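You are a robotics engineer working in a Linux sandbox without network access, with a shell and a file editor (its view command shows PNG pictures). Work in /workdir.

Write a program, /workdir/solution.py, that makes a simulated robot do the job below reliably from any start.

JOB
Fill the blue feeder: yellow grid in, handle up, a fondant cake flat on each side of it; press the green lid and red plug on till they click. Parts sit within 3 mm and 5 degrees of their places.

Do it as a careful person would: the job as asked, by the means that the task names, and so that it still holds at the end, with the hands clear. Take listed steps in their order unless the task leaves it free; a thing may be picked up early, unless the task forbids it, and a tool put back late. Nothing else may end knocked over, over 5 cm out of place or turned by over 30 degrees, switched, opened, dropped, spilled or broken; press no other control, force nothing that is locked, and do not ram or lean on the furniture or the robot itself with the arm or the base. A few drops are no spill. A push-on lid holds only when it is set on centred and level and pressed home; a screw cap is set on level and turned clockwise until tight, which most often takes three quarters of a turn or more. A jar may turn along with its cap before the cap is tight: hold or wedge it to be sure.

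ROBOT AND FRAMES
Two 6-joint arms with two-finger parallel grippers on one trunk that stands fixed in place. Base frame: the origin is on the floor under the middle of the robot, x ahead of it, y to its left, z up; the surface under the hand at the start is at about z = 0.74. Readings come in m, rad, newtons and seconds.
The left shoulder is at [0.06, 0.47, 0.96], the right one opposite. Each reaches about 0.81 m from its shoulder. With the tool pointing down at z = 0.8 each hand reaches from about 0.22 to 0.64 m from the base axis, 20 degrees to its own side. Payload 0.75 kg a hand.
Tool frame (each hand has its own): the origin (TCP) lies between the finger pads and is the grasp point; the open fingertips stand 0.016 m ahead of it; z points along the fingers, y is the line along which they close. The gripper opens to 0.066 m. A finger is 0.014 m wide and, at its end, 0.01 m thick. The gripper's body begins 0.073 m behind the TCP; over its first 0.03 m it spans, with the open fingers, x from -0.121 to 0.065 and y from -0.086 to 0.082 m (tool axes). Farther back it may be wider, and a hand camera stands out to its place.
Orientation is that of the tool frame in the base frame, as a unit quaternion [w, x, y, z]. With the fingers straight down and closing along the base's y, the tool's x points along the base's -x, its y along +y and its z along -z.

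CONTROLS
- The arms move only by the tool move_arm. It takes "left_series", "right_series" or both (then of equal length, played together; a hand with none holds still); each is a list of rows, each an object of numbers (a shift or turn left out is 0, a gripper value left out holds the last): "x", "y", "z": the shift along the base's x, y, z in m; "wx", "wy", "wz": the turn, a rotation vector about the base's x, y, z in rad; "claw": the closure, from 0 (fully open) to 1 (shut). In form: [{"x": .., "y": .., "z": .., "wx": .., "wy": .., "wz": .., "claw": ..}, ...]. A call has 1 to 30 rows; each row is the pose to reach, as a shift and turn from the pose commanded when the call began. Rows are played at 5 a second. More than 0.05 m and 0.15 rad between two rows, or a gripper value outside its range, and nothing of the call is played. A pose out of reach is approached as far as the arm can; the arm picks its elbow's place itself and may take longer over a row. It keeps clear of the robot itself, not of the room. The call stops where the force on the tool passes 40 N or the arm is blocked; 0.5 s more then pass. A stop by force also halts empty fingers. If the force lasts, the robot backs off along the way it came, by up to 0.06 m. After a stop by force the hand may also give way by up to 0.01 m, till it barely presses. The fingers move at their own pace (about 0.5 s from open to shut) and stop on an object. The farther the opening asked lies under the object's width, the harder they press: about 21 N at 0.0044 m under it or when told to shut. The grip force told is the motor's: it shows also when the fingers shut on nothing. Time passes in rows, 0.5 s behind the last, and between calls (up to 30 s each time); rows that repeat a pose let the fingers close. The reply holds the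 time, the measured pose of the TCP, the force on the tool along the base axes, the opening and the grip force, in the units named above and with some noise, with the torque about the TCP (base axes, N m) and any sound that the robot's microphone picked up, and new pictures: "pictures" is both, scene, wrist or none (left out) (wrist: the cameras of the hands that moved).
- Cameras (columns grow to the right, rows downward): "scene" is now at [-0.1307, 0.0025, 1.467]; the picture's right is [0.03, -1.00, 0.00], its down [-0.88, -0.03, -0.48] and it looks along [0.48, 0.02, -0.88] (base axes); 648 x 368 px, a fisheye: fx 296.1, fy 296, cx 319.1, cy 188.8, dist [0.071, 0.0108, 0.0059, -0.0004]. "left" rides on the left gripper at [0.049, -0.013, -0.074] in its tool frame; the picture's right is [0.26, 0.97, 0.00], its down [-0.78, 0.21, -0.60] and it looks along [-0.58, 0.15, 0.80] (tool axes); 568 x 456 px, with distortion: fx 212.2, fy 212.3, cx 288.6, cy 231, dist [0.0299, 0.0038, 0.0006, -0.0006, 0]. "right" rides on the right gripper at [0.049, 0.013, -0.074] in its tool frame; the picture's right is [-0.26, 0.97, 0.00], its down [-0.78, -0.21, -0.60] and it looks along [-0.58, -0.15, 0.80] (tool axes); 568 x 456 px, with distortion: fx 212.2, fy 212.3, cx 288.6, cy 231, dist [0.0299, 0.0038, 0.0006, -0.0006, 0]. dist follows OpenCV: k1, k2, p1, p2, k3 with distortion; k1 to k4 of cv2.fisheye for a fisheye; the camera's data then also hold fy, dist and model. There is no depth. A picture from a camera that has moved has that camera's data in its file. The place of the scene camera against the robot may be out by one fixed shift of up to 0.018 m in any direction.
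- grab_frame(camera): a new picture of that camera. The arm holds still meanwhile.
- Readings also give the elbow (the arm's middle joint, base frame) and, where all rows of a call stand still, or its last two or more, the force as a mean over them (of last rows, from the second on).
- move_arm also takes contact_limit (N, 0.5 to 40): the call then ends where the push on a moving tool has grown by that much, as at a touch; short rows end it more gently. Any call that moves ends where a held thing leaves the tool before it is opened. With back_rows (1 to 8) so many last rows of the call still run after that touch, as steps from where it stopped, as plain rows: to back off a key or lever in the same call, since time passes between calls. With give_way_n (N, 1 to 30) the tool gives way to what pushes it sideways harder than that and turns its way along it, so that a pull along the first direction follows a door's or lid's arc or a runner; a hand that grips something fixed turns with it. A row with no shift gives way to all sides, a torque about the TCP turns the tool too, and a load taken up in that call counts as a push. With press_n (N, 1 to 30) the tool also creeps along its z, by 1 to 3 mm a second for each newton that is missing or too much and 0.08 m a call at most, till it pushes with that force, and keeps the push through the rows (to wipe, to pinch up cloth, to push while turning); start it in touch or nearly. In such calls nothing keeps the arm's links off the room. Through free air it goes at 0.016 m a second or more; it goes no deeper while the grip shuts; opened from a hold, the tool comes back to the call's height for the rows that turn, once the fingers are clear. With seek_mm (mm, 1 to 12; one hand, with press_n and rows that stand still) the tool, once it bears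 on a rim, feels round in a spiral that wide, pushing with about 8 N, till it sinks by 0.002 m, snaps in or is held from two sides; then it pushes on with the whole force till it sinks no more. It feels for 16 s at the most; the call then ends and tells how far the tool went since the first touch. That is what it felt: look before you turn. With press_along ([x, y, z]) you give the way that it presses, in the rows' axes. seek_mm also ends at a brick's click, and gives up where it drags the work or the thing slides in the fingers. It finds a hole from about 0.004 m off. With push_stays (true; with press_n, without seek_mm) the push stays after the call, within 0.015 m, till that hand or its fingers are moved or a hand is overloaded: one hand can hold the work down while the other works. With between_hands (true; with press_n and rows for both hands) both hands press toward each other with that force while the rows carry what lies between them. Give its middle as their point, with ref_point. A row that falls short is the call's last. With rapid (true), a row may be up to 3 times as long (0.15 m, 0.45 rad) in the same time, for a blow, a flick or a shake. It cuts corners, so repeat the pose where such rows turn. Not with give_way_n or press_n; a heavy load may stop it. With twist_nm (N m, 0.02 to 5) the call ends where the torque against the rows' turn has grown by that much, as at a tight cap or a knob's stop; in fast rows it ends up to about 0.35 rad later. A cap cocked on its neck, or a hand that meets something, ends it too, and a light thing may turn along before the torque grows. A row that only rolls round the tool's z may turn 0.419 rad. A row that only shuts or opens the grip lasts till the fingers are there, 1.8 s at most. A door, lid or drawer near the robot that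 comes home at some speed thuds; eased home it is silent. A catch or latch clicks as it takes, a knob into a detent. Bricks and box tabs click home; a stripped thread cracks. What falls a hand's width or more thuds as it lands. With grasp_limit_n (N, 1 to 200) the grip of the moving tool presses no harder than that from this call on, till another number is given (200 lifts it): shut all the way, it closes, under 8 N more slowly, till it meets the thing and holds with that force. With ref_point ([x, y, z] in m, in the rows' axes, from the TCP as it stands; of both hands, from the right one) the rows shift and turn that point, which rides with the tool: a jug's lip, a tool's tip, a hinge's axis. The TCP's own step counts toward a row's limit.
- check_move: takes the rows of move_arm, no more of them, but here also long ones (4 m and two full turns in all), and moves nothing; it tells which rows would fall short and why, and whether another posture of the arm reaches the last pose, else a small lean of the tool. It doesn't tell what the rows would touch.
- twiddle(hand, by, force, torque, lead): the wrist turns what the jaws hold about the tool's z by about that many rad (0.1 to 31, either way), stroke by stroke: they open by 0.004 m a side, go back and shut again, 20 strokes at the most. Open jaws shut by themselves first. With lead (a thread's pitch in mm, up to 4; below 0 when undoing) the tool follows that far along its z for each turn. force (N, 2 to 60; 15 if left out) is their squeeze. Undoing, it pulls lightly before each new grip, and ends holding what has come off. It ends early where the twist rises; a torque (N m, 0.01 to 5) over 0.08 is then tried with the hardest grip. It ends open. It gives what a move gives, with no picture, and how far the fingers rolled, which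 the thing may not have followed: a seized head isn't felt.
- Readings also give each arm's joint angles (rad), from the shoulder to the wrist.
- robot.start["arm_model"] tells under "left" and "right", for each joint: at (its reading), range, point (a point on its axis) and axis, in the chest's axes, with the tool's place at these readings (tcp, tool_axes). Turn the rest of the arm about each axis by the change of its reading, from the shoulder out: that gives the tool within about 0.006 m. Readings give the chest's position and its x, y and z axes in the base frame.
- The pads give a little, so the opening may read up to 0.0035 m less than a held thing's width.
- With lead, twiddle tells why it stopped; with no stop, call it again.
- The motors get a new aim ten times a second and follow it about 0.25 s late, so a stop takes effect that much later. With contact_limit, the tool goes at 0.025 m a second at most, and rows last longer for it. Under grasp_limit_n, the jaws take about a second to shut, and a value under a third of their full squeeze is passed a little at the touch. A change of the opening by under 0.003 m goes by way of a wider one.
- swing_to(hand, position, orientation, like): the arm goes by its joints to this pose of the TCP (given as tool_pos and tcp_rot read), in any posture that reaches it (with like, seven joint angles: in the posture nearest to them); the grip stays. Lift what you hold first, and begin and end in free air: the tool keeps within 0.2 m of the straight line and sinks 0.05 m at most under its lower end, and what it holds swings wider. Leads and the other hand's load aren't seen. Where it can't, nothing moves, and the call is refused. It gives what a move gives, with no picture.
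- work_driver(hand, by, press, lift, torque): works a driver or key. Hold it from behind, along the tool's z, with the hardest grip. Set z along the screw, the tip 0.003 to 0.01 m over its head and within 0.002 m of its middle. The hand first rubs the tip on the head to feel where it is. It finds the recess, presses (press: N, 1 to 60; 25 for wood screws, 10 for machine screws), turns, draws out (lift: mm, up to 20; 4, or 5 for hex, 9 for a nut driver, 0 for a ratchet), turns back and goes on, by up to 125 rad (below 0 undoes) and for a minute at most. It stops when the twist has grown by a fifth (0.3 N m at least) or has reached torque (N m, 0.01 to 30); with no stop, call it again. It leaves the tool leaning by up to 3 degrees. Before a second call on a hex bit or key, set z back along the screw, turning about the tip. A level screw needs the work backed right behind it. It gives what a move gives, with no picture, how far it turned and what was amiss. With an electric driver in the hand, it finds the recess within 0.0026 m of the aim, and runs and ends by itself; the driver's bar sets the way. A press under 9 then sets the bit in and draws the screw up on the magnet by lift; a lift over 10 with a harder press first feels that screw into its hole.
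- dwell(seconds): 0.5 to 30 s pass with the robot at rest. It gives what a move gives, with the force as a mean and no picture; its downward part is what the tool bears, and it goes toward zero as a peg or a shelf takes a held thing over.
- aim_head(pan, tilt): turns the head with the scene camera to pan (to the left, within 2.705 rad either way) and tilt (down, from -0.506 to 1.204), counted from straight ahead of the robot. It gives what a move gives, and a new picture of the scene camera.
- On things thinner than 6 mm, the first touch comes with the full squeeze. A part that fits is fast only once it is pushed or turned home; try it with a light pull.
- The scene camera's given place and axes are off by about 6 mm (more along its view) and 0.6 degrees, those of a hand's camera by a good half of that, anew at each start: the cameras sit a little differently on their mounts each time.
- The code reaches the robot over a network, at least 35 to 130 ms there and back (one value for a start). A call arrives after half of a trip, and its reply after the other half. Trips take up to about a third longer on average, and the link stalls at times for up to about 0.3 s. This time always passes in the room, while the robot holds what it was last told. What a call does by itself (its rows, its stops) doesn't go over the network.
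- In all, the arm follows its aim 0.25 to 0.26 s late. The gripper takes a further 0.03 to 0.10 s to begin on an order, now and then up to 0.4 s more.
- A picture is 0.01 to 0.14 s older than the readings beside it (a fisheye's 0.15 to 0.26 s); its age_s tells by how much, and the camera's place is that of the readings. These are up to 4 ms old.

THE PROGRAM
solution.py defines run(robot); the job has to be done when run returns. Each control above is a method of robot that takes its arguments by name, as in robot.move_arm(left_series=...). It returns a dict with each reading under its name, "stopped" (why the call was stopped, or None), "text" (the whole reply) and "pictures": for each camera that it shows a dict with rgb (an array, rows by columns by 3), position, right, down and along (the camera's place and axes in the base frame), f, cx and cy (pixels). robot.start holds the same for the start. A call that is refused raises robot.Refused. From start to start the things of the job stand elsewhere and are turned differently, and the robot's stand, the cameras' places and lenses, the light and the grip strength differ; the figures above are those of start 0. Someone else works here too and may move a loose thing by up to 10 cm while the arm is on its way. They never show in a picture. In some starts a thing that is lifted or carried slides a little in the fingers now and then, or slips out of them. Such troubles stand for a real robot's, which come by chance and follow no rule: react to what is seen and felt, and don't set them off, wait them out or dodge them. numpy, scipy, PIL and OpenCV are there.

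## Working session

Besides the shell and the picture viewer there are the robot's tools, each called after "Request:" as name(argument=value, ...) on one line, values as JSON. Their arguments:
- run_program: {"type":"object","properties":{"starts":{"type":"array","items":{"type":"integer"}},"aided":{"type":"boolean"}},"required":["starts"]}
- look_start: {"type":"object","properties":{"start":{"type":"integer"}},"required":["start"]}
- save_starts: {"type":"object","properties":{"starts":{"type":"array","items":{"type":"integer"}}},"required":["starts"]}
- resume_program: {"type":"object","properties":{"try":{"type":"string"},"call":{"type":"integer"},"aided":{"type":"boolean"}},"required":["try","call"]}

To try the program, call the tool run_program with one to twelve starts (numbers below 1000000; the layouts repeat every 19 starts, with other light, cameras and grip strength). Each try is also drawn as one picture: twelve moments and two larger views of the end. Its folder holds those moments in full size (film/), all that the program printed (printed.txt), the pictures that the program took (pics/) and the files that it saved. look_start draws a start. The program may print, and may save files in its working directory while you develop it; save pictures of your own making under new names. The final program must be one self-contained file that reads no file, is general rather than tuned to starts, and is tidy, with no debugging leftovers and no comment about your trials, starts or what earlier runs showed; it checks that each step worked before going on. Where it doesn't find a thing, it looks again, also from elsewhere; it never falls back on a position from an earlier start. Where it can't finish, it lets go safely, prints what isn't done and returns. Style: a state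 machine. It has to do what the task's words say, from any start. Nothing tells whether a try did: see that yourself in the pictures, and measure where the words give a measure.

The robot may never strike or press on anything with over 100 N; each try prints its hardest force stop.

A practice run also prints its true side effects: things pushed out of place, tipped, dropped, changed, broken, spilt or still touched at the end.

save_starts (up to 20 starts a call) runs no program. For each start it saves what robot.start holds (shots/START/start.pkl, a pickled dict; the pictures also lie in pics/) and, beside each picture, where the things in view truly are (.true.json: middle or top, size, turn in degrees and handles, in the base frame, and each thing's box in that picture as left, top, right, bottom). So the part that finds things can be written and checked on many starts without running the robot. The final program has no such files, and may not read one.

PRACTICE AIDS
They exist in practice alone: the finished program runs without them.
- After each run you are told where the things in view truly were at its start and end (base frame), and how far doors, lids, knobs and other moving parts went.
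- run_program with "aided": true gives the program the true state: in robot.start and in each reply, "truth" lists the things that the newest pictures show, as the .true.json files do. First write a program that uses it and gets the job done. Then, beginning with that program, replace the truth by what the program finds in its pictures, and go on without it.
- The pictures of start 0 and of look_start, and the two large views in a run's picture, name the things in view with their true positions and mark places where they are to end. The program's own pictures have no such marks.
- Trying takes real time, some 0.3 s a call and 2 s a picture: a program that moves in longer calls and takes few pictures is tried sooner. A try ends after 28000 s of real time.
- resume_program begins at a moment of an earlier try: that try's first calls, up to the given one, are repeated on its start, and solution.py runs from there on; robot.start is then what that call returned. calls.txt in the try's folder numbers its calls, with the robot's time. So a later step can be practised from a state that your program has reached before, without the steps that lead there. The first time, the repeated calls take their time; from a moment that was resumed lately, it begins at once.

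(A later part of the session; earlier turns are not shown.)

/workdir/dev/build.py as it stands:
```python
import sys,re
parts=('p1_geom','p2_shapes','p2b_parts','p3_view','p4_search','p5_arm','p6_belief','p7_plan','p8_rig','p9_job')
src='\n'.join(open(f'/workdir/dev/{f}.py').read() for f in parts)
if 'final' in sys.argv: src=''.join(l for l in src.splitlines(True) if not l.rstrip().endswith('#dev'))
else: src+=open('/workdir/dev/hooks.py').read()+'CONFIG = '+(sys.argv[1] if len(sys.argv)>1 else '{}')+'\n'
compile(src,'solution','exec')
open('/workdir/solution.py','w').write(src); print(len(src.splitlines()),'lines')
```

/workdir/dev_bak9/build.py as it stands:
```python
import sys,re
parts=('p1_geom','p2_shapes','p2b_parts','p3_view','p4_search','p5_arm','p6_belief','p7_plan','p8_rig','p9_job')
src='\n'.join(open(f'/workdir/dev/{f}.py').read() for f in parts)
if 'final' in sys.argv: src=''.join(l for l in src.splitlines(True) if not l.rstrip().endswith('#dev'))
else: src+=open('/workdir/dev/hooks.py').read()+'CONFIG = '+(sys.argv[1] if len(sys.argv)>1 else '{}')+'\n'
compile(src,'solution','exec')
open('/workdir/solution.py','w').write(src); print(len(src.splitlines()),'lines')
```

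```bash
cd /workdir; cat dev/p9_job.py
```

```text
# ------------------------------------------------------------------ the job

HEAD_AIMS = ((0.05, 0.95), (0.5, 0.85), (-0.4, 0.85))
TOUR = ((0.48, 0.15), (0.3, 0.15), (0.3, 0.4), (0.5, 0.4))  # for the left hand, and mirrored for the right
RIM = 54 * MM
PRESSES = {LID: (16, 24, 32), PLUG: (10, 16, 24)}
LOOSE_TOLERANCE = (1.5, 1.5, 2.0)
CAKE_TOLERANCE = (1.5, 1.1, 3.0)
TRIES_PER_STEP, TRIES_PER_GRIP, MOST_MENDS, MOST_STATES = 10, 4, 4, 400


def seems_seated(part, place, seat):
    """Whether a part lies about in a seat. The plug's lean shows poorly from afar, so it doesn't count."""
    shift = apply(place, UP * SHAPES[part].height / 2) - apply(seat, UP * SHAPES[part].height / 2)
    lean, height, distance = {PLUG: (181, 11, 8), LID: (3, 4, 3)}.get(part, (8, 8, 20))
    return lean_of(place) < lean * DEG and abs(shift[2]) < height * MM and np.hypot(*shift[:2]) < distance * MM


class Job:
    """The state machine. Each state is a method that returns the next state, or None at the end."""

    def __init__(self, robot):
        self.rig, self.refusal = Rig(robot), robot.Refused
        self.belief, self.planner = self.rig.belief, self.rig.planner
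        self.todo, self.seats, self.flaws, self.fallen = list(STEPS), {}, [], set()
        self.step = self.plan = self.origin = None
        self.holding = self.released = self.inspected = self.reviewed = False
        self.eyes, self.vacated = [], []
        self.setbacks = self.setbacks_in_grip = self.clicks_before = self.mends = 0

    def run(self):
        state = self.survey
        state = getattr(self, getattr(self, 'resume', 'survey'))  #dev
        for count in itertools.count():
            trace('==', state.__name__, self.step.part if self.step else '')  #dev
            checkpoint(self, state)  #dev
            try:
                state = self.give_up() if count == MOST_STATES else state()
            except (Trouble, self.refusal) as trouble:
                print(f'{state.__name__}: {trouble}')
                trace('TROUBLE', trouble)  #dev
                self.setbacks += 1
                self.setbacks_in_grip += 1
                state = self.recover if self.setbacks < TRIES_PER_STEP else self.give_up
            if state is None:
                break
        undone = self.flaws + [f'the {step.part} is not in its place' for step in self.todo]
        print('Not done: ' + '; '.join(undone) if undone else 'The feeder is filled and shut.')

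    # -- where things are and should be

    @property
    def side(self):
        return self.plan.side

    @property
    def clicked(self):
        return self.step.part in PRESSES and self.rig.clicks > self.clicks_before

    def free_seats(self, step):
        return [seat for seat in step.seats
                if not any(np.allclose(seat[:3, 3], taken[:3, 3]) for taken in self.seats.values())]

    def grip_pose(self, height=0.0):
        return raised(self.belief.place(self.step.part) @ self.plan.pick, height)

    def seat_pose(self, height=0.0):
        return raised(self.belief.place(self.step.host) @ self.plan.seat, height)

    def hand_for(self, place):
        """The pose of the hand at which the held part has that pose."""
        return place @ inverse(self.belief.values[self.step.part])

    def offset(self, height=0.0):
        """The shift and turn of the part from that far above its seat, in its host's axes."""
        in_host = inverse(self.belief.place(self.step.host)) @ self.belief.place(self.step.part)
        offset = difference(in_host, raised(self.plan.seat, height))
        offset[5] *= not self.step.round
        return offset

    def fingertips_over_rim(self):
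        hand = inverse(self.belief.place(FEEDER)) @ self.belief.place(self.side)
        return apply(hand, FINGERTIPS)[:, 2].min() - RIM

    def grip_holds(self):
        opening, width = self.rig.arms[self.side].opening, self.step.grip_width
        return max(1.0 * MM, width - 5.5 * MM) < opening < width + 3 * MM

    # -- looking

    def watch(self, cameras, *names):
        """Looks at parts that have to be in sight for the step to go on."""
        if self.holding and not self.grip_holds():
            raise Trouble(f'the {self.step.part} has left the fingers')
        unseen = self.rig.look(cameras, *names)
        for name in unseen:
            if self.belief.parents[name] not in SIDES:
                self.belief.rule_out(name)
        if unseen:
            raise Trouble(f'the {unseen[0]} isn\'t where it was')

    def watch_seat(self):
        self.watch(self.eyes, self.step.part, self.step.host)
        trace('   offset', show(self.offset()), 'in hand', show(difference(self.belief.values[self.step.part], inverse(self.plan.grip))), true_offset(self))  #dev

    def tour(self, side):
        """Takes an empty hand from spot to spot over the table, and yields its views."""
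        rig, sign = self.rig, 1 if side == 'left' else -1
        for x, y in TOUR:
            heading = np.arctan2(y * sign - rig.arms[side].shoulder[1], x)
            rig.travel(side, rig.joints_for(side, pose((x, y * sign, 0.9), hand_rotation(heading, 0))))
            yield rig.snap([side])

    def lookouts(self):
        """Takes pictures from ever more places, and yields the views."""
        rig = self.rig
        yield rig.snap([*SIDES, 'scene'])
        free = [side for side in SIDES if not self.belief.held_by(side)]
        for side in sorted(SIDES, key=free.__contains__, reverse=True):
            rig.park(side)
        for aim in (*HEAD_AIMS, HEAD_AIMS[0]):
            yield rig.aim_head(*aim)
        for side in free:
            yield from self.tour(side)
            rig.park(side)

    def search(self, views, name):
        if name in self.fallen:
            seat = [self.seat_pose()] if self.step.host in self.belief.known() else []
            return self.belief.search_fallen(views, name, [self.belief.place(name), *seat])
        return any(self.belief.search(camera, view, name) for camera, view in views.items())

    def find(self, *names):
        """Searches for those of the parts whose places aren't known."""
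        missing, lookouts = [name for name in names if name not in self.belief.known()], self.lookouts()
        while missing:
            views = next(lookouts, None)
            if views is None:
                self.setbacks += TRIES_PER_STEP // 2
                raise Trouble(f'the {missing[0]} is nowhere to be seen')
            missing = [name for name in missing if not self.search(views, name)]
            overlay(self.rig, list(views), names)  #dev
            trace('   searched', list(views), 'missing', missing, true_pose(self))  #dev

    def post(self, side, target, keep_clear):
        """Sets an empty hand where its camera sees the target. Returns whether there is such a place."""
        viewpoint = self.planner.viewpoint(side, target, keep_clear)
        path = None if viewpoint is None else self.planner.route(side, viewpoint)
        if path is None:
            self.rig.park(side)
            return False
        self.rig.set_opening(side, OPEN)
        if np.abs(viewpoint - self.rig.arms[side].joints).max() > 0.03:
            self.rig.follow(side, path)
        return True

    def go_near(self, name):
        """Has the nearer hand look at a part. Returns the cameras that should see it."""
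        place = self.belief.place(name)
        side = SIDES[int(place[1, 3] < 0)]
        self.rig.park(other(side))
        posted = self.post(side, place, self.planner.balls(other(side), self.rig.arms[other(side)].joints))
        return [side] * posted + ['scene']

    def post_observer(self):
        """Has the free hand look on while the part goes into its seat."""
        rig, side, step = self.rig, self.side, self.step
        postures = [rig.joints_for(side, self.hand_for(self.seat_pose(up))) for up in (step.drop, step.entry + 0.03)]
        holder = np.vstack([self.planner.balls(side, joints - SHOULDER * lift)
                            for joints in (*postures, rig.arms[side].joints) for lift in (0, 0.09)])
        posted = self.post(other(side), self.seat_pose(step.entry), holder)
        self.eyes = [other(side), 'scene', side] if posted else ['scene', side]

    # -- moving the held part

    def over_seat(self, height):
        """The pose to steer the held part to, that far above its seat. A round part keeps its turn."""
        goal = self.seat_pose(height)
        spin = difference(self.belief.place(self.step.part), goal)[5] * self.step.round
        return goal @ flat_pose(0, 0, 0, spin)

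    def bring_over_seat(self, height, tolerance):
        """Steers the held part that far above its seat, and looks. Returns how far off it is, in tolerances."""
        self.rig.bring(self.side, self.step.part, self.over_seat(height), tolerance)
        self.watch_seat()
        return misfit(self.belief.place(self.step.part), self.over_seat(height), tolerance)

    def press_home(self):
        """Presses ever harder till the part clicks."""
        for force in PRESSES[self.step.part]:
            if not self.clicked:
                self.rig.bear_down(self.side, force)
                self.rig.ease_off(self.side)
                self.touched()

    def set_fingertips_on_part(self):
        """Brings the empty, half shut fingers down on top of a part that lies in its seat."""
        rig, side, part = self.rig, self.side, self.step.part
        self.released, touch = True, touching(UP * SHAPES[part].height, self.plan.grip[:3, :3])
        rig.set_opening(side, self.step.grip_width - 25 * MM)
        above = raised(self.belief.place(part) @ touch, 0.025)
        if sideways(difference(self.belief.place(side), above)) > 0.03:
            rig.travel(side, rig.joints_for(side, raised(above, 0.03)))
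        rig.glide(side, above)
        self.watch(self.eyes, self.step.host)
        rig.bring(side, side, raised(self.belief.place(part) @ touch, 2 * MM), LOOSE_TOLERANCE)

    def leave_in_seat(self, offset):
        """Takes the part to lie flat in its seat, shifted and turned about that far."""
        step, rest = self.step, nudged(self.plan.seat, offset * [1, 1, 0, 0, 0, 1])
        spread = variances((2.5, 2.5, 0.3), (0.3, 0.3, 2)) if step.part in CAKES else variances(1.5, (1, 1, 2))
        self.belief.put(step.part, self.belief.place(step.host) @ rest, step.host, spread)
        self.belief.loosen(self.belief.root(step.host), variances((3, 3, 0), (0, 0, 2)))
        self.released = True

    def adopt_seat(self, seat):
        """Goes on as if the working hand had just set the part into that seat, where it lies."""
        step = self.step
        place = inverse(self.belief.place(step.host)) @ self.belief.place(step.part)
        seat = self.planner.best_turn(step, self.side, self.plan.grip, seat, self.planner.obstacles())[1]
        self.plan = self.plan._replace(seat=seat)
        spin = wrapped(yaw_of(place) - yaw_of(seat), np.pi)
        self.leave_in_seat(np.r_[difference(place, seat)[:5], spin] * (step.part not in PRESSES))

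    def mark_fallen(self):
        part = self.step.part
        self.belief.put(part, self.belief.place(part), None, variances(20, 20))
        self.belief.lose(part)
        self.fallen.add(part)

    def touched(self):
        """Allows for the part and its host having shifted each other."""
        self.belief.loosen(self.belief.root(self.step.host), variances((1.5, 1.5, 0), (0, 0, 1)))
        self.belief.loosen(self.step.part, variances(0.5, 1))

    # -- states

    def survey(self):
        """Takes the hands out of the head camera's sight and finds the parts."""
        for side in SIDES:
            self.rig.park(side)
        for side in [side for side in SIDES if side not in self.rig.calibrated]:
            for _ in self.tour(side):
                if self.rig.calibrate(side):
                    break
            self.rig.park(side)
        views = self.rig.aim_head(*HEAD_AIMS[0])
        for name in SHAPES:
            self.search(views, name)
        trace('known', self.belief.known())  #dev
        return self.choose

    def choose(self):
        """Picks the next step, and the hand, grip and seat for it. The cakes go in either order."""
        if not self.todo:
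            return self.finish
        steps = [step for step in self.todo if step.seats is self.todo[0].seats]
        self.find(steps[0].host, *(step.part for step in steps))
        ways = [[(self.planner.plan(step, seat), step) for step, seat in zip(steps, seats)]
                for seats in itertools.permutations(self.free_seats(steps[0]))]
        way = min(ways, key=lambda way: sum(min(plan.cost, 1e3) for plan, _ in way))
        plan, self.step = min(way, key=lambda entry: (entry[1].part not in self.fallen, entry[0].cost))
        place = self.belief.place(self.step.part)
        if self.step.part in CAKES and abs(place[2, 1]) > np.sin(47 * DEG):
            plan = self.planner.rolling(self.step)
        if self.step.part == PLUG and lean_of(place) > 35 * DEG:
            plan = min(plan, self.planner.righting(self.step, self.vacated), key=lambda plan: plan.cost)
        if plan.side is None:
            print(f'choose: no hand can take the {self.step.part} to its place')
            return self.give_up if self.inspected else self.inspect
        self.setbacks += plan.purpose != SEATING
        if self.setbacks > TRIES_PER_STEP:
            return self.give_up
        self.plan = plan
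        trace('plan', self.step.part, self.side, round(self.plan.cost, 1), 'tilt', round(-np.arcsin(self.grip_pose()[2, 0]) / DEG), 'skew', round(np.arcsin(self.plan.pick[2, 1]) / DEG), plan.purpose, round(lean_of(self.seat_pose()) / DEG))  #dev
        return self.approach

    def inspect(self):
        """Looks from nearby at a part that seems out of reach, and at its host."""
        self.inspected = True
        for name in (self.step.part, self.step.host):
            self.watch(self.go_near(name), name)
        return self.choose

    def approach(self):
        """Goes above the part, and makes sure that it is still there and that the plan still holds."""
        rig, side, planned = self.rig, self.side, self.grip_pose()
        rig.set_opening(side, self.step.grip_width + 0.02)
        rig.travel(side, rig.joints_for(side, self.grip_pose(0.06)))
        self.watch([side], self.step.part)
        moved = sideways(difference(self.grip_pose(), planned)) > 0.03
        if self.plan.purpose == ROLLING:
            return self.choose if moved else self.roll
        return self.choose if moved or self.planner.cost(self.step, self.plan) > self.plan.cost + 5 else self.reach

    def reach(self):
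        """Brings the open fingers down on either side of the part."""
        rig, side, part = self.rig, self.side, self.step.part
        hover = self.belief.top(part) - self.grip_pose()[2, 3] + 16 * MM
        for _ in range(4):
            rig.glide(side, self.grip_pose(hover))
            self.watch([side], part)
            if sideways(difference(self.belief.place(side), self.grip_pose())) < 6 * MM:
                rig.bring(side, side, self.grip_pose(), LOOSE_TOLERANCE)
                self.watch([side], part)
                miss = difference(self.belief.place(side), self.grip_pose())
                trace('   grip error', show(miss))  #dev
                if sideways(miss) < 3 * MM and (-2.5 if self.step.round else -3.5) * MM < miss[2] < 2.5 * MM:
                    return self.grasp
                if miss[2] > 8 * MM:
                    self.belief.lose(part)
                    raise Trouble(f'the fingers have landed on something beside the {part}')
                rig.rise(side, hover)
        raise Trouble(f'the fingers won\'t come to the {part}')

    def roll(self):
        """Presses on a cake that lies on its side, near an edge, and draws that edge along till the cake falls flat."""
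        rig, side, part = self.rig, self.side, self.step.part
        rig.set_opening(side, OPEN)
        rig.glide(side, self.grip_pose(0.025))
        self.watch([side], part)
        rig.bring(side, side, self.grip_pose(2 * MM), LOOSE_TOLERANCE)
        start, bend = self.grip_pose(), rig.bend(side, 8)
        way = difference(self.belief.place(part) @ self.plan.grip, start)
        self.mark_fallen()
        rig.follow(side, [rig.joints_for(side, nudged(start, way * [share, share, share ** 2, 0, 0, 0])) + bend
                          for share in np.linspace(0, 1, 9)], 0.3)
        rig.rise(side, 0.08)
        return self.locate

    def grasp(self):
        """Shuts the fingers, which centre the part between them, and lifts it."""
        rig, side, part = self.rig, self.side, self.step.part
        self.origin, planned = self.belief.place(part), inverse(self.plan.grip)
        rig.set_opening(side, 0)
        trace('   width', rig.arms[side].opening)  #dev
        if not self.grip_holds():
            rig.set_opening(side, self.step.grip_width + 0.016)
            self.mark_fallen()
            raise Trouble(f'the fingers missed the {part}')
        if part in CAKES and rig.arms[side].opening < self.step.grip_width - 2.7 * MM:
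            rig.set_opening(side, OPEN)
            self.belief.put(part, self.belief.resting(part, self.origin, [90 * DEG, 0, 0]), None, variances(3, 2))
            raise Trouble(f'the {part} lies on its side')
        shift = difference(inverse(self.belief.place(side)) @ self.origin, planned) * [1, 0, 1, 0, 1, 0]
        spread = variances((1.5, 0.5, 1.5), (1, 2, 2.5 if part == LID else 0.7))
        self.belief.put(part, self.belief.place(side) @ nudged(planned, shift), side, spread)
        self.holding, self.setbacks_in_grip, self.mends = True, 0, 0
        self.vacated += [self.origin] * (part not in self.fallen)
        rig.rise(side, 0.03)
        self.watch([side], part)
        trace('   in hand', show(difference(self.belief.values[part], planned)))  #dev
        return self.carry

    def carry(self):
        """Takes the part above its seat, with the other hand looking on."""
        rig, side, step = self.rig, self.side, self.step
        if self.plan.purpose == RIGHTING:
            self.origin = self.seat_pose()
            return self.set_down
        self.find(step.host)
        grip = inverse(self.belief.values[step.part])
        cost, seat = self.planner.best_turn(step, side, grip, self.plan.seat, self.planner.obstacles())
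        if np.isfinite(cost):
            self.plan = self.plan._replace(seat=seat)
        elif self.setbacks_in_grip:
            return self.set_down
        self.post_observer()
        self.watch(self.eyes, step.host)
        rig.travel(side, rig.joints_for(side, self.hand_for(self.seat_pose(step.entry + 0.03))))
        self.post_observer()
        self.belief.loosen(step.part, variances(0.3, (0.3, 1.5, 0.3)))
        self.watch_seat()
        if sideways(self.offset()) > 0.025:
            raise Trouble(f'the {step.part} hasn\'t come above its place')
        return self.align

    def align(self):
        """Brings the part right above the rim that it has to pass."""
        step, cake = self.step, self.step.part in CAKES
        for attempt in range(6):
            off = self.bring_over_seat(step.entry + 7 * MM, LOOSE_TOLERANCE if cake else step.tolerance)
            if off < 1.4 + 0.2 * attempt and leaning(self.offset()) < (2 + 0.25 * attempt) * DEG:
                return self.lower_cake if cake else self.lower
        raise Trouble(f'the {step.part} won\'t line up with its place')

    def lower(self):
        """Lowers the part past the rim and, unless it has caught there, all the way."""
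        rig, step = self.rig, self.step
        rig.steer(self.side, step.part, self.over_seat(max(step.entry - 10 * MM, 1.5 * MM)), step.tolerance)
        self.make_sure_below(step.entry - 2.5 * MM)
        if step.part in PRESSES:
            return self.press
        rig.glide(self.side, self.hand_for(self.seat_pose(-3 * MM)))
        self.make_sure_below(5 * MM)
        return self.release

    def make_sure_below(self, height):
        self.touched()
        self.watch_seat()
        offset = self.offset()
        if offset[2] > height or sideways(offset) > 3 * MM or leaning(offset) > 3.5 * DEG:
            raise Trouble(f'the {self.step.part} has caught on the {self.step.host}')

    def lower_cake(self):
        """The fingers don't fit in beside a cake, so it is lowered till their tips are just above the rim."""
        for attempt in range(8):
            off = self.bring_over_seat(self.offset()[2] - self.fingertips_over_rim() + 4 * MM, self.step.tolerance)
            trace('   tips', round(self.fingertips_over_rim() / MM, 1), 'off', round(off, 2))  #dev
            if off < 1.15 + 0.1 * attempt and 1.3 * MM < self.fingertips_over_rim() < 7 * MM:
                return self.release
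        raise Trouble(f'the {self.step.part} won\'t come down on its place')

    def press(self):
        """Presses the lid or the plug home while it is still held."""
        self.press_home()
        return self.release

    def release(self):
        """Opens the fingers and takes the hand up."""
        self.holding = False
        self.leave_in_seat(self.offset() * (self.step.part in CAKES))
        self.rig.set_opening(self.side, self.step.grip_width + 0.016)
        self.rig.rise(self.side, 0.07 - self.step.drop)
        return self.check

    def check(self):
        """Measures how the part has come to rest."""
        rig, step = self.rig, self.step
        unseen = step.part in rig.look(self.eyes, step.host, step.part)
        if unseen:
            rig.park(self.side)
            unseen = step.part in rig.look([other(self.side), 'scene'], step.host, step.part)
        offset = self.offset()
        trace('FINAL offset', step.part, show(offset), true_offset(self))  #dev
        self.released = False
        if not self.clicked:
            proud = 3.5 * MM if step.part in PRESSES else 2.5 * MM
            if unseen or abs(offset[2]) > proud or leaning(offset) > 4 * DEG:
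                self.mends += 2
                self.mark_fallen()
                raise Trouble(f'the {step.part} doesn\'t lie flat in its place')
            if step.part in PRESSES and self.mends < MOST_MENDS:
                return self.tamp
            if step.part in PRESSES:
                self.mark_fallen()
                raise Trouble(f'the {step.part} won\'t click')
        if step.part in CAKES:
            if misfit(self.belief.place(step.part), self.seat_pose(), CAKE_TOLERANCE) > 1 + 0.15 * self.mends:
                if self.mends < MOST_MENDS:
                    return self.mend
                self.flaws.append(f'the {step.part} lies off its place')
        self.seats[step.part] = self.plan.seat
        self.todo.remove(step)
        self.setbacks, self.mends, self.inspected, self.clicks_before = 0, 0, False, rig.clicks
        return self.review if set(CAKES) <= set(self.seats) and not self.reviewed else self.choose

    def review(self):
        """Makes sure that the earlier cake has stayed in its place while the later one went in."""
        self.reviewed = True
        earlier = next(step for step in STEPS if step.part in CAKES and step is not self.step)
        self.belief.loosen(earlier.part, variances((2, 2, 0), (0, 0, 2)))
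        unseen = self.rig.look(self.eyes, earlier.part)
        seat = self.belief.place(FEEDER) @ self.seats[earlier.part]
        trace('FINAL offset review', unseen, show(difference(inverse(self.belief.place(FEEDER)) @ self.belief.place(earlier.part), self.seats[earlier.part])), round(misfit(self.belief.place(earlier.part), seat, CAKE_TOLERANCE), 2))  #dev
        if unseen or misfit(self.belief.place(earlier.part), seat, CAKE_TOLERANCE) < 1.9:
            return self.choose
        self.step, self.todo = earlier, [earlier, *self.todo]
        self.adopt_seat(self.seats.pop(earlier.part))
        return self.check

    def mend(self):
        """Slides a cake to its place with the fingertips, which hold its top better than the grid its underside."""
        rig, side, part = self.rig, self.side, self.step.part
        self.mends += 1
        self.set_fingertips_on_part()
        rig.bear_down(side, 6)
        in_hand = inverse(self.belief.place(side)) @ self.belief.place(part)
        rig.steer(side, side, raised(self.seat_pose() @ inverse(in_hand), 0.01), (0.6, 0.5, 1.5))
        rig.ease_off(side, 0.06)
        self.leave_in_seat(np.zeros(6))
        rig.rise(side, 0.03)
        return self.check

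    def tamp(self):
        """Presses on top of a part that hasn't clicked home in the grip, or has popped loose again."""
        self.mends += 2
        self.set_fingertips_on_part()
        self.press_home()
        self.rig.rise(self.side, 0.03)
        return self.check

    def recover(self):
        """Gets the hand clear after a setback, and goes on from whatever it still holds."""
        if self.plan is None or self.step.part in self.seats:
            return self.choose
        rig, side, part = self.rig, self.side, self.step.part
        if self.holding and self.clicked:
            return self.release
        if self.holding and not self.grip_holds():
            self.holding = False
            self.mark_fallen()
        if not self.holding and rig.arms[side].opening < self.step.grip_width + 2 * MM and part not in self.fallen:
            rig.set_opening(side, self.step.grip_width + 0.012)
        underside = self.belief.place(part if self.holding else side)[2, 3]
        if underside < TABLE + 0.11:
            rig.rise(side, TABLE + 0.12 - underside)
        if not self.holding:
            return self.check if self.released else self.locate if part in self.fallen else self.choose
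        self.belief.cov += self.belief.leeway(part)
        self.watch([side], part)
        return self.carry if self.setbacks_in_grip < TRIES_PER_GRIP else self.set_down

    def locate(self):
        """Finds a part that has fallen. If it has dropped into its place, it stays there."""
        step = self.step
        self.rig.set_opening(self.side, OPEN)
        if step.host in self.belief.known():
            self.rig.look(self.eyes, step.host)
        self.find(step.host, step.part)
        place = inverse(self.belief.place(step.host)) @ self.belief.place(step.part)
        for seat in self.free_seats(step) if self.plan.purpose == SEATING and self.mends < MOST_MENDS else []:
            if self.clicked or seems_seated(step.part, place, seat):
                self.adopt_seat(seat)
                return self.check
        if step.part == PLUG:
            views = self.rig.snap(self.go_near(PLUG))
            self.belief.observe(views, [LID])
            self.belief.lose(PLUG)
            self.search(views, PLUG)
            overlay(self.rig, list(views), [PLUG])  #dev
            trace('   searched near', true_pose(self))  #dev
        return self.choose

    def set_down(self):
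        """Puts the held part back on the table."""
        rig, side, part = self.rig, self.side, self.step.part
        rig.travel(side, rig.joints_for(side, self.hand_for(raised(self.origin, 0.04))))
        rig.bring(side, part, self.origin, LOOSE_TOLERANCE)
        rig.ease_off(side)
        rig.set_opening(side, self.step.grip_width + 0.02)
        self.holding = False
        self.belief.put(part, self.origin, None, variances((4, 4, 0.1), (0.1, 0.1, 4)))
        rig.rise(side, 0.06)
        if part not in self.fallen:
            return self.choose
        self.mark_fallen()
        return self.locate

    def give_up(self):
        """Lets go safely."""
        try:
            if self.holding and self.clicked:
                self.release()
            elif self.holding and self.grip_holds():
                self.set_down()
            self.finish()
        except (Trouble, self.refusal) as trouble:
            print(f'give_up: {trouble}')

    def finish(self):
        for side in sorted(SIDES, key=lambda side: self.plan is not None and side != self.side):
            self.rig.park(side)


def run(robot):
    Job(robot).run()
```

```bash
cd /workdir; cat dev/p7_plan.py dev/p8_rig.py
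```

```text
# ------------------------------------------------------------------ planning

Step = collections.namedtuple('Step', 'part host seats round grip_height grip_width entry drop tolerance')
CAKE_SEATS = [flat_pose(0, side * 31.5 * MM, 6.7 * MM) for side in (-1, 1)]
STEPS = (
    Step(GRID, FEEDER, [flat_pose(0, 0, 4 * MM)], False, 32 * MM, 4 * MM, 50 * MM, 0, (0.7, 0.7, 0.8)),
    *(Step(cake, FEEDER, CAKE_SEATS, False, 35 * MM, 42 * MM, 47.3 * MM, 22 * MM, (1.1, 0.7, 1.5)) for cake in CAKES),
    Step(LID, FEEDER, [flat_pose(0, 0, 46 * MM)], False, 21 * MM, 37 * MM, 8 * MM, 0, (0.8, 0.8, 0.8)),
    Step(PLUG, LID, [flat_pose(0, 0, 20 * MM)], True, 20 * MM, 30 * MM, 8 * MM, 0, (0.65, 0.65, 5.0)),
)
SEATING, RIGHTING, ROLLING = 'seating', 'righting', 'rolling'  # the last two are for parts that have fallen over
# Pick and grip are the hand's poses in the part's frame, before and after the pads have squared the part up.
Plan = collections.namedtuple('Plan', 'cost purpose side pick grip seat')
NO_PLAN = Plan(np.inf, None, None, None, None, None)
BACK_OF_BENCH, BACK_HEIGHT = 0.68, 1.0
CLUTTER_HEIGHT = 0.022
ARMS_APART = 0.045
FOLDED = np.array([-0.2, 1.8])  # the shoulder and the elbow of an arm that is drawn in
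TILTS = (0, 10, -10, *range(15, 70, 5), *range(-20, -70, -10))  # of a hand against the part that it grips
SKEWS = (0, 6, -6, 12, -12)  # the same, sideways, for a part at the edge of the arm's reach


def hand_rotation(heading, tilt):
    """Fingers down, leaning by tilt toward the heading, with the camera behind them."""
    return turn(UP * heading) @ turn([0, -tilt, 0]) @ np.diag([-1.0, 1.0, -1.0])


def touching(point, rotation):
    """The pose of a hand, so turned, whose fingertips rest on that point."""
    tips = FINGERTIPS @ rotation.T
    return pose(point - tips[tips[:, 2].argmin()], rotation)


def tilt_cost(degrees):
    """Leaning backward brings the long side of the gripper down, so that is the last resort."""
    return (degrees / 14) ** 2 + 40 * (degrees < -27)


def hand_balls(opening):
    """Balls (x, y, z, radius) that enclose a hand, in its frame. The first four are the ends of the fingers."""
    half = opening / MM / 2
    fingers = [(0, side * (half + y), z, radius)
               for y, z, radius in ((5, -2, 9), (7, -20, 10), (10.5, -42, 14), (14, -65, 18)) for side in (-1, 1)]
    chains = (((-4, -68, -102, 20), (-4, 68, -102, 20), 5), ((42, 0, -100, 21), (-55, 0, -120, 25), 2),
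              ((-98, 0, -115, 30), (-4, 0, -140, 42), 2), ((-4, 0, -175, 40), (-4, 0, -210, 40), 2))
    return np.vstack([fingers, *(np.linspace(*chain) for chain in chains)]) * MM


def finger_points(opening):
    """Points on the ends of the open fingers, in the hand's frame."""
    half = opening / MM / 2
    return np.array([(x, side * (half + y), z) for side in (-1, 1) for x in (-7, 0, 7)
                     for y, z in ((0, 6), (2, 6), (4, 6), (6, 6), (8, 6), (10, 6), (12, -2), (14, -10))]) * MM


def moved_balls(place, balls):
    return np.c_[apply(place, balls[:, :3]), balls[:, 3]]


def gap_between(balls, others):
    return (np.linalg.norm(balls[:, None, :3] - others[:, :3], axis=2) - balls[:, 3:] - others[:, 3]).min()


def hidden(eye, points, balls):
    """The share of the points that the balls hide from the eye."""
    lines = np.linspace(eye, points, 30)[:-2, :, None]
    return (np.linalg.norm(lines - balls[:, :3], axis=3) < balls[:, 3]).any((0, 2)).mean()


class Planner:
    """Chooses grips, viewpoints and paths from what is believed of the scene."""

    def __init__(self, belief):
        self.belief, self.arms = belief, belief.arms

    def strain(self, side, joints):
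        """How awkward a posture is; infinite if the arm can't work in it."""
        if joints is None:
            return np.inf
        arm = self.arms[side]
        stretch = np.linalg.norm(arm.wrist(arm.forward(joints)) - arm.shoulder)
        margin = min((joints - arm.limits[:, 0]).min(), (arm.limits[:, 1] - joints).min())
        if stretch > 0.598 or joints[4] < 0.22 or margin < 0.05:
            return np.inf
        excess = np.array([(stretch - 0.55) / 0.02, (stretch - 0.58) / 0.003,
                           (0.6 - joints[4]) / 0.15, (0.3 - margin) / 0.1])
        return (np.maximum(excess, 0) ** 2).sum() + 0.3 * joints[3] ** 2

    def balls(self, side, joints, opening=OPEN):
        """Balls round a hand, its forearm and what it holds."""
        arm, hand = self.arms[side], self.belief.hand_at(side, joints)
        forearm = np.linspace(arm.wrist(arm.forward(joints)), arm.elbow(joints), 6)[1:]
        groups = [moved_balls(hand, hand_balls(opening)), np.c_[forearm, np.full(5, 0.042)]]
        for name in self.belief.held_by(side):
            shape = SHAPES[name]
            base = [(x * shape.half_length, y * shape.half_width, 0, 0) for x in (-1, 0, 1) for y in (-1, 0, 1)]
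            groups.append(moved_balls(hand @ self.belief.values[name], np.array(base)))
        return np.vstack(groups)

    def obstacles(self, without=()):
        """The parts that no hand holds, as (base frame to box frame, half sizes)."""
        return [(inverse(self.belief.place(name) @ pose(UP * SHAPES[name].height / 2)),
                 np.array([SHAPES[name].half_length, SHAPES[name].half_width, SHAPES[name].height / 2]))
                for name in self.belief.known() if self.belief.parents[name] not in SIDES and name not in without]

    @staticmethod
    def gap(balls, obstacles, floor=TABLE):
        """The least distance from the balls to the obstacles, the table and the robot's own platform."""
        centres = balls[:, :3]
        gaps = [centres[:, 2] - floor, np.maximum(centres[:, 0] - PLATFORM_EDGE, centres[:, 2] - PLATFORM_TOP)]
        for to_box, half in obstacles:
            beyond = np.abs(apply(to_box, centres)) - half
            gaps.append(np.linalg.norm(np.maximum(beyond, 0), axis=1) + np.minimum(beyond.max(1), 0))
        return (np.min(gaps, axis=0) - balls[:, 3]).min()

    @staticmethod
    def overhang(balls):
        """How far the balls reach to the back of the bench, where tall things may stand."""
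        return max(0.0, np.minimum(balls[:, 0] - BACK_OF_BENCH, BACK_HEIGHT - balls[:, 2]).max() + 0.03)

    def effort(self, side, hand, opening, obstacles, rise):
        """The cost of working with the hand at that pose and of coming down to it from above."""
        cost = max(self.strain(side, self.belief.joints_for(side, raised(hand, up))) for up in (0, rise))
        cost += tilt_cost(-np.arcsin(hand[2, 0]) / DEG) / 2
        if np.isfinite(cost):
            balls = moved_balls(hand, hand_balls(opening))
            gap = self.gap(balls[4:], obstacles)
            cost += (max(0, 0.02 - gap) / 0.005) ** 2 + (self.overhang(balls) / 0.02) ** 2 if gap > 0 else np.inf
        return cost

    def pick_cost(self, step, side, pick, obstacles):
        hand = self.belief.place(step.part) @ pick
        if hand[2, 2] > -0.4 or abs(hand[2, 1]) > 0.55:
            return np.inf
        cost = (hand[2, 1] / 0.2) ** 2 + self.effort(side, hand, step.grip_width + 0.016, obstacles, 0.06)
        if np.isfinite(cost):
            tips = apply(hand, finger_points(step.grip_width + 0.012))
            cost += np.inf if (self.belief.heights(tips, step.part) > tips[:, 2]).any() else 0
        return cost

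    def seat_cost(self, step, side, grip, seat, obstacles):
        hand = raised(self.belief.place(step.host) @ seat @ grip, step.drop)
        return self.effort(side, hand, step.grip_width, obstacles, step.entry + 0.03 - step.drop)

    def cost(self, step, plan):
        obstacles = self.obstacles([step.part])
        return (self.pick_cost(step, plan.side, plan.pick, obstacles)
                + self.seat_cost(step, plan.side, plan.grip, plan.seat, obstacles))

    def best_turn(self, step, side, grip, seat, obstacles):
        """Of the seat's equivalent turns, the easiest with this grip. Returns its cost and the turned seat."""
        seats = [seat @ flat_pose(0, 0, 0, yaw * DEG) for yaw in range(0, 360, 20 if step.round else 180)]
        return min(((self.seat_cost(step, side, grip, seat, obstacles), seat) for seat in seats),
                   key=lambda option: option[0])

    def plan(self, step, seat):
        """The easiest way to take a part to a seat with one grip; its side is None if there is none."""
        obstacles, best = self.obstacles([step.part]), NO_PLAN
        headings, skews = (range(0, 360, 15), [0]) if step.part in (LID, PLUG) else ((0, 180), SKEWS)
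        ways = list(itertools.product(headings, skews))
        for tilt, side in itertools.product(TILTS, SIDES):
            grips = [pose(UP * step.grip_height, hand_rotation(heading * DEG, tilt * DEG)) for heading, _ in ways]
            picks = [nudged(grip, np.eye(6)[3] * skew * DEG) for grip, (_, skew) in zip(grips, ways)]
            costs = [self.pick_cost(step, side, pick, obstacles) + (skew / 3) ** 2
                     for pick, (_, skew) in zip(picks, ways) if tilt_cost(tilt) < best.cost]
            for index in np.argsort(costs)[:1 if step.round else None]:
                if costs[index] < best.cost:
                    cost, turned = self.best_turn(step, side, grips[index], seat, obstacles)
                    if costs[index] + cost < best.cost:
                        best = Plan(costs[index] + cost, SEATING, side, picks[index], grips[index], turned)
        return best

    def righting(self, step, spots):
        """The easiest way to set the plug, which has fallen over, down at one of the spots and nearer to upright."""
        obstacles, best = self.obstacles([PLUG]), NO_PLAN
        steepest = min(lean_of(self.belief.place(PLUG)) - 30 * DEG, 113 * DEG)
        grips = [pose(UP * 12 * MM, hand_rotation(heading * DEG, tilt * DEG))
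                 for heading in range(0, 360, 15) for tilt in range(-180, 180, 5)]
        for side in SIDES:
            picks = [(self.pick_cost(step, side, grip, obstacles), grip) for grip in grips]
            picks = [(cost, grip) for cost, grip in picks if cost < best.cost]
            for tilt in range(-35, 55, 5) if picks else ():
                hands = [pose((*spot[:2, 3], TABLE + 15 * MM), hand_rotation(heading * DEG, tilt * DEG))
                         for spot in spots for heading in range(0, 360, 30)]
                efforts = [self.effort(side, hand, step.grip_width, obstacles, 0.04) for hand in hands]
                for cost, grip in picks:
                    rest = hands[np.argmin(efforts)] @ inverse(grip)
                    cost += min(efforts) + lean_of(rest) / (2 * DEG)
                    if lean_of(rest) < steepest and cost < best.cost:
                        seat = inverse(self.belief.place(step.host)) @ self.belief.let_down(PLUG, rest)
                        best = Plan(cost, RIGHTING, side, grip, grip, seat)
        return best

    def rolling(self, step):
        """The easiest way to roll a cake over from its side: a fingertip draws its top along from pick to grip."""
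        obstacles, best, place = self.obstacles([step.part]), NO_PLAN, self.belief.place(step.part)
        middle, seat = apply(place, UP * SHAPES[step.part].height / 2), inverse(self.belief.place(step.host)) @ place
        top = np.r_[middle[:2], self.belief.top(step.part)]
        for tilt, side, heading, way in itertools.product(TILTS, SIDES, (0, 180), (-1, 1)):
            rotation = hand_rotation(yaw_of(place) + heading * DEG, tilt * DEG)
            ahead = way * rotation[:, 1]
            start = touching(top + ahead * (13.5 * MM - OPEN / 2), rotation)
            end = nudged(start, np.r_[ahead * 38 * MM - UP * 8 * MM, 0, 0, 0])
            cost = self.effort(side, end, OPEN, obstacles, 0.04) + 20 * (ahead[0] < -0.5 and middle[0] < 0.36)
            if cost < best.cost:
                landing = np.array([middle + place[:3, 0] * x + ahead * y
                                    for x in np.linspace(-0.05, 0.05, 11) for y in np.linspace(0.02, 0.08, 7)])
                cost += 200 * (self.belief.heights(landing, step.part) > middle[2] - 15 * MM).mean()
                cost += self.pick_cost(step, side, inverse(place) @ start, obstacles)
                if cost < best.cost:
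                    best = Plan(cost, ROLLING, side, inverse(place) @ start, inverse(place) @ end, seat)
        return best

    def viewpoint(self, side, target, others):
        """Joints from which that hand's camera sees round the target, clear of the other arm's balls; or None."""
        centre, obstacles, options = target[:3, 3], self.obstacles(), []
        rim = apply(target, [(x, y, 0) for x in (-0.058, 0, 0.058) for y in (-0.066, 0, 0.066)])
        foot, head = rim * [1, 1, 0] + UP * TABLE, self.belief.camera('scene')[:3, 3]
        for distance, elevation, heading in itertools.product((0.22, 0.26, 0.3, 0.35), (32, 42, 52), range(0, 360, 15)):
            elevation, heading = elevation * DEG, heading * DEG
            eye = centre - distance * turn(UP * heading) @ [np.cos(elevation), 0, -np.sin(elevation)]
            rotation = hand_rotation(heading, 76 * DEG - elevation)
            joints = self.belief.joints_for(side, pose(eye - rotation @ self.belief.mounts[side][:3, 3], rotation))
            cost = 0.3 * self.strain(side, joints)
            if np.isfinite(cost):
                balls = self.balls(side, joints)
                room = min(gap_between(balls, others) - ARMS_APART,
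                           self.gap(balls, obstacles, TABLE + CLUTTER_HEIGHT) - 0.02)
                if room > 0.005 and not self.overhang(balls):
                    behind = np.isfinite(PLATFORM.hit(eye, unit(foot - eye))[0]).mean()
                    cost += 8 * (hidden(eye, rim, others) + behind) + 4 * hidden(head, rim, balls)
                    cost += (distance / 0.12) ** 2 + (max(0, 0.03 - room) / 0.015) ** 2
                    cost += np.cos(2 * (heading - yaw_of(target))) ** 2 + abs(elevation / DEG - 42) / 15
                    options.append((cost + (np.abs(joints - self.arms[side].joints).max() > 0.15), joints))
        return min(options, key=lambda option: option[0])[1] if options else None

    def lifted(self, side, path):
        """The path, lifted at the shoulder wherever it would come near something on the bench."""
        obstacles, lifts = self.obstacles(), np.zeros(len(path))
        for index, joints in enumerate(path):
            while lifts[index] < 0.7:
                balls = self.balls(side, joints - SHOULDER * lifts[index])
                if self.gap(balls, obstacles, TABLE + CLUTTER_HEIGHT) > 0.02 and self.overhang(balls) < 0.015:
                    break
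                lifts[index] += 0.015
        apart = np.abs(np.subtract.outer(np.arange(len(path)), np.arange(len(path))))
        lifts = (lifts - 0.025 * np.maximum(apart - 1, 0)).max(1)
        return [*(path - np.outer(lifts, SHOULDER)), path[-1]]

    def route(self, side, goal):
        """A path in joints to the goal, swung outward or drawn in if the other arm is in the way; or None."""
        start, partner = self.arms[side].joints, self.balls(other(side), self.arms[other(side)].joints)

        def room(joints):
            return gap_between(self.balls(side, joints), partner)

        def detour(joints, kind):
            if kind == 3:
                return np.r_[joints[0], (joints[1:3] + FOLDED) / 2, joints[3:]]
            return joints - WAIST * np.clip(joints[0] + 0.3, 0, 0.35 * kind)

        if room(goal) < ARMS_APART:
            return None
        needed = min(ARMS_APART, room(start)) - 0.004
        for leave, arrive in sorted(itertools.product(range(4), repeat=2), key=sum):
            corners = [start, detour(start, leave), detour(goal, arrive), goal]
            legs = [np.linspace(a, b, int(np.ceil(np.abs(b - a).max() / 0.06)), endpoint=False)
                    for a, b in zip(corners, corners[1:])]
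            path = self.lifted(side, np.vstack([*legs, goal]))
            if min(map(room, path)) > needed:
                return path
        return None

# ------------------------------------------------------------------ moving and looking

class Trouble(Exception):
    """Something that makes the present try at a step pointless."""


class Rig:
    """Moves the arms by their joints, making up for friction, and keeps the belief up to date."""

    ROW = np.array([0.025, 0.09])  # the longest shift and turn of a row
    STRETCH = 0.589  # how far the wrist should be from the shoulder at most

    def __init__(self, robot):
        self.robot = robot
        self.arms = {side: Arm(side, robot.start) for side in SIDES}
        self.belief = Belief(self.arms)
        self.planner = Planner(self.belief)
        self.whites, self.views, self.calibrated, self.stirred = {}, {}, set(), set()
        self.clicks = 0  # how many parts were heard to click home and not to pop loose again
        self._take(robot.start)
        self.belief.set_scene_camera(self.views['scene'].read_pose)
        for side in SIDES:
            self.calibrate(side)

    def _take(self, reply):
        for side, arm in self.arms.items():
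            before = arm.joints
            arm.read(reply)
            self.belief.doubt_arm(side, DRIFT * np.sqrt(np.abs(arm.joints - before).max()))
        self.views = {camera: View(picture, self.whites.get(camera))
                      for camera, picture in (reply.get('pictures') or {}).items()}
        self.whites.update({camera: view.white for camera, view in self.views.items()})
        heard = ' '.join(re.findall('heard:(.*)', reply['text']))
        self.clicks += len(re.findall('snap|click', heard)) - heard.count('pop')
        return reply

    def calibrate(self, side):
        """Finds where a hand's camera sits. Returns whether its newest picture shows that."""
        mount = calibrate_mount(self.views[side], side, self.arms[side].opening)
        trace('mount', side, mount is not None)  #dev
        if mount is not None:
            self.belief.set_mount(side, mount)
            self.calibrated.add(side)
        return mount is not None

    def aim_head(self, pan, tilt):
        self._take(self.robot.aim_head(pan=pan, tilt=tilt))
        self.belief.set_scene_camera(self.views['scene'].read_pose)
        return {'scene': self.views['scene']}

    # -- moving

    def _command(self, side, aims, slack=0.045):
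        """Commands these joints, one row each."""
        arm = self.arms[side]
        origin = arm.forward(arm.joints + arm.play)
        self.stirred.add(side)
        for first in range(0, len(aims), 30):
            tools = [arm.forward(aim) for aim in aims[first:first + 30]]
            rows = [dict(zip(('x', 'y', 'z', 'wx', 'wy', 'wz'), map(float, difference(tool, origin))))
                    for tool in tools]
            reply = self._take(self.robot.move_arm(**{side + '_series': rows}))
            stopped = reply['stopped'] or ('out of reach' in reply['text'] and f'the {side} arm is at a limit')
            origin = tools[-1]
            arm.play = aims[first:first + 30][-1] - arm.joints
            if stopped or np.linalg.norm(origin[:3, 3] - arm.forward(arm.joints)[:3, 3]) > slack:
                arm.play, arm.ways = arm.play * (not stopped), np.zeros(6)
                raise Trouble(stopped or f'the {side} arm fell short')

    def follow(self, side, path, pace=1.0):
        """Takes the arm through these readings of its joints, to within a few millimetres."""
        arm = self.arms[side]
        joints, play, aims = arm.joints, arm.play, []
        for goal in path:
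            change = goal - joints
            lead = np.where(np.abs(change) > 1e-3, np.sign(change) * PLAY, play)
            step = difference(arm.forward(goal + lead), arm.forward(joints + play))
            count = np.ceil(max(*np.linalg.norm(step.reshape(2, 3), axis=1) / self.ROW / pace,
                                np.abs(change).max() / 0.12, 1))
            aims += list(np.linspace(joints + play, goal + lead, int(count) + 1)[1:])
            joints, play = goal, lead
        last = aims[-2] if len(aims) > 1 else arm.joints + arm.play
        self._command(side, aims[:-1] + [0.25 * last + 0.75 * aims[-1], aims[-1]])
        arm.play, arm.ways = play, np.sign(play)

    def joints_for(self, side, hand):
        """The readings for a pose. At full stretch mere friction reads as an overload, so the hand leans out a bit."""
        wrist = self.arms[side].wrist(hand @ inverse(PAD))
        stretch = wrist - self.arms[side].shoulder
        lever = np.cross(unit(stretch), wrist - hand[:3, 3])
        lean = np.clip((np.linalg.norm(stretch) - self.STRETCH) / np.linalg.norm(lever), 0, 1.5 * DEG)
        joints = self.belief.joints_for(side, nudged(hand, np.r_[0, 0, 0, unit(lever) * lean]))
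        if joints is None:
            raise Trouble(f'a pose is out of reach of the {side} hand')
        return joints

    def glide(self, side, hand):
        """Takes the hand to a pose along a straight line."""
        start = self.belief.place(side)
        step = difference(hand, start)
        parts = np.linspace(0, 1, 2 + int(np.linalg.norm(step[:3]) / 0.02))[1:]
        self.follow(side, [self.joints_for(side, nudged(start, step * part)) for part in parts], 0.5)

    def rise(self, side, height):
        """Lifts the hand: straight up if the arm reaches there, else by the shoulder."""
        above = raised(self.belief.place(side), height)
        if self.belief.joints_for(side, above) is None:
            self.follow(side, [self.arms[side].joints - SHOULDER * height / 0.6], 0.5)
        else:
            self.glide(side, above)

    def steer(self, side, name, goal, tolerance):
        """Lowers a hand, or the part that it holds, onto a pose in short steps, till it is there or bears on something.

        The wrist makes up for the way the shoulder and the elbow stick and slip.
        """
        arm, commanded, clicks = self.arms[side], self.belief.place(name)[2, 3], self.clicks
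        steps = []  #dev
        for _ in range(30):
            here, hand = self.belief.place(name), self.belief.place(side)
            miss, off = difference(goal, here), misfit(here, goal, tolerance)
            steps.append(f'{off:.1f}/{-miss[2] / MM:.0f}')  #dev
            down = min(-miss[2], 4 * MM) * (-miss[2] > 1.5 * MM and off < 2.5)
            if (not down and off < 1) or commanded < here[2, 3] - 18 * MM or self.clicks > clicks:
                break
            change = self.joints_for(side, raised(hand, -down)) - self.joints_for(side, hand)
            change[3:] += 0.75 * np.linalg.solve(arm.slopes(here)[[0, 1, 5], 3:], miss[[0, 1, 5]])
            ways = np.sign(change) * (np.abs(change) > 1e-3)
            kick, arm.ways = PLAY * np.repeat([0.7, 0.45], 3) * (ways - arm.ways), ways
            self._command(side, [arm.joints + arm.play + change + kick])
            commanded -= down
        trace('   steer', *steps, show(difference(self.belief.place(name), goal)))  #dev

    def bring(self, side, name, goal, tolerance):
        """Brings a hand, or the part that it holds, to a pose from above."""
        for _ in range(2):
            miss = difference(goal, self.belief.place(name))
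            if sideways(miss) > 3 * MM or leaning(miss) > 1.8 * DEG or miss[2] > 2.5 * MM:
                height = np.clip(-miss[2] - 10 * MM, 9 * MM, None)
                self.glide(side, raised(goal, height) @ inverse(self.belief.place(name)) @ self.belief.place(side))
        self.steer(side, name, goal, tolerance)

    def parking(self, side):
        sign = 1 if side == 'left' else -1
        return self.joints_for(side, pose((0.36, 0.55 * sign, 0.98), hand_rotation(-sign * 30 * DEG, 0)))

    def travel(self, side, goal):
        """Goes round the parts and the other arm to a posture; the other arm makes way if it must."""
        path = self.planner.route(side, goal)
        aside = self.planner.route(other(side), self.parking(other(side))) if path is None else None
        if aside is not None:
            self.follow(other(side), aside)
            path = self.planner.route(side, goal)
        if path is None:
            raise Trouble('the arms are in each other\'s way')
        self.follow(side, path)

    def park(self, side):
        if np.abs(self.parking(side) - self.arms[side].joints).max() > 0.15:
            self.travel(side, self.parking(side))

    def set_opening(self, side, opening):
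        if abs(opening - self.arms[side].opening) > 1 * MM:
            self._take(self.robot.move_arm(**{side + '_series': [{'claw': float(np.clip(1 - opening / OPEN, 0, 1))}]}))

    def bend(self, side, force):
        """How far the joints have to be commanded ahead for the hand to push straight down with that force."""
        return -force * self.arms[side].slopes(self.belief.place(side))[2] / STIFFNESS

    def bear_down(self, side, force):
        """Builds up that push gently and holds it for a moment."""
        arm, bend = self.arms[side], self.bend(side, force)
        shares = *np.linspace(0, 1, 9)[1:], 1, 1, 1
        self._command(side, [arm.joints + arm.play + bend * share for share in shares], slack=np.inf)
        trace('   press', force, LOG[-1][2][side + '_contact_force'], LOG[-1][2][side + '_tool_pos'])  #dev

    def ease_off(self, side, lift=0.0):
        """Takes the push off all joints, and then turns the shoulder alone up by lift, which drags nothing along."""
        arm = self.arms[side]
        easing = np.linspace(arm.joints + arm.play, arm.joints, 7)[1:]
        lifting = [arm.joints - SHOULDER * angle for angle in np.arange(0, lift, 0.015)]
        self._command(side, [*easing, *lifting], slack=np.inf)
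        arm.ways = np.zeros(6)

    # -- looking

    def snap(self, cameras):
        """Takes new pictures with these cameras, the arms at rest."""
        hands = [camera for camera in cameras if camera in SIDES]
        which = 'wrist' if 'scene' not in cameras else 'both' if hands else 'scene'
        rows = {side + '_series': [{'z': 0.0}] for side in hands or SIDES[:1]}
        self._take(self.robot.move_arm(**rows, pictures=which))
        self.belief.loosen('scene', variances(0.1, 0.01))
        for side in SIDES:
            self.belief.doubt_arm(side, BACKLASH * (1 if side in self.stirred else 0.15))
        self.stirred.clear()
        return {camera: self.views[camera] for camera in cameras}

    def look(self, cameras, *names):
        """Brings the parts up to date from new pictures. Returns those that no camera saw."""
        unseen = self.belief.observe(self.snap(cameras), names)
        overlay(self, cameras, names)  #dev
        return unseen
```

```bash
cd /workdir; python3 dev/build.py "{}"; cat dev/tr.sh; cat dev/fin.py; cat dev/t30.py
```

```text
2189 lines
#!/bin/bash
# brief trace of a run
grep -E "DROP|TROUBLE|TEXT|FINAL|searched|plan |Traceback|Error|== (mend|set_down|give_up|inspect)" /workdir/runs/$1/trace.txt | cut -c1-${2:-200}
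exec(open('/workdir/dev/lib.py').read())
# true places of grid and cakes in the feeder, averaged over the looks after both cakes are in
for run in sys.argv[1:]:
    log=pickle.load(open(f'{run}/log.pkl','rb')); rows=[]; lidstep=False
    for i,(n,kw,rep,ex) in enumerate(log):
        for st,d in ex.get('states',[]): lidstep|=pickle.loads(d)['step']==LID
        T=rep.get('truth') or []
        F=[t for t in T if t['name']=='fondant feeder']; C={tuple(t['centre']):t for t in T if t['name']=='fondant cake'}
        if lidstep and F and len(C)==2:
            f=F[0]; R=turn(-UP*f['yaw']*DEG)
            o=sorted([(*(R@(np.array(c)-f['centre']))*1e3,wrapped((t['yaw']-f['yaw'])*DEG,np.pi)/DEG) for c,t in C.items()],key=lambda r:r[1]); rows.append((i,np.array(o)))
    print(run,len(rows),*[f'| call {i}: '+' '.join('(%.1f %.1f %.0f %.0f)'%tuple(r) for r in o) for i,o in ([rows[0],rows[-1]] if rows else [])])
exec(open('/workdir/dev/lib.py').read())
rows=[]
for f in sorted(glob.glob('runs/0[3-9]*/log.pkl')):
    log=pickle.load(open(f,'rb')); arms={h:Arm(h,log[0][2]) for h in SIDES}; out=[]
    for h,a in arms.items():
        R=[]; st=''
        for i,(n,kw,r,ex) in enumerate(log):
            if h+'_series' in kw and st not in ('press','mend','tamp','lower','roll'):
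                a.read(r); w=a.wrist(a.forward(a.joints))-a.shoulder
                R.append((a.joints[2],np.linalg.norm(w),np.array(r[h+'_contact_force'])@unit(w),np.linalg.norm(r[h+'_contact_force']),i))
            for s,_ in ex.get('states',[]): st=s
        R=np.array(R); rows+=list(R); k=R[:,0].argmin()
        out.append('%s min elbow %.2f (stretch %.3f call %d) maxF %.0f norm %.1f'%(h,R[k,0],R[k,1],R[k,4],R[:,3].max(),(abs(R[:,2])*np.sin((R[:,0]-.2)/2)).max()))
    print(f[5:-8],int(f.split('start')[1][:-8])%19,*out,sep=' | ')
R=np.array(rows)
for lo,hi in zip((0,.6,.7,.8,.9,1,1.2,1.5),(.6,.7,.8,.9,1,1.2,1.5,3)):
    m=(R[:,0]>=lo)&(R[:,0]<hi)
    if m.any(): print(lo,hi,m.sum(),'stretch %.3f'%R[m,1].mean(),'radial pct',np.percentile(R[m,2],[0,5,50,95,100]))
```

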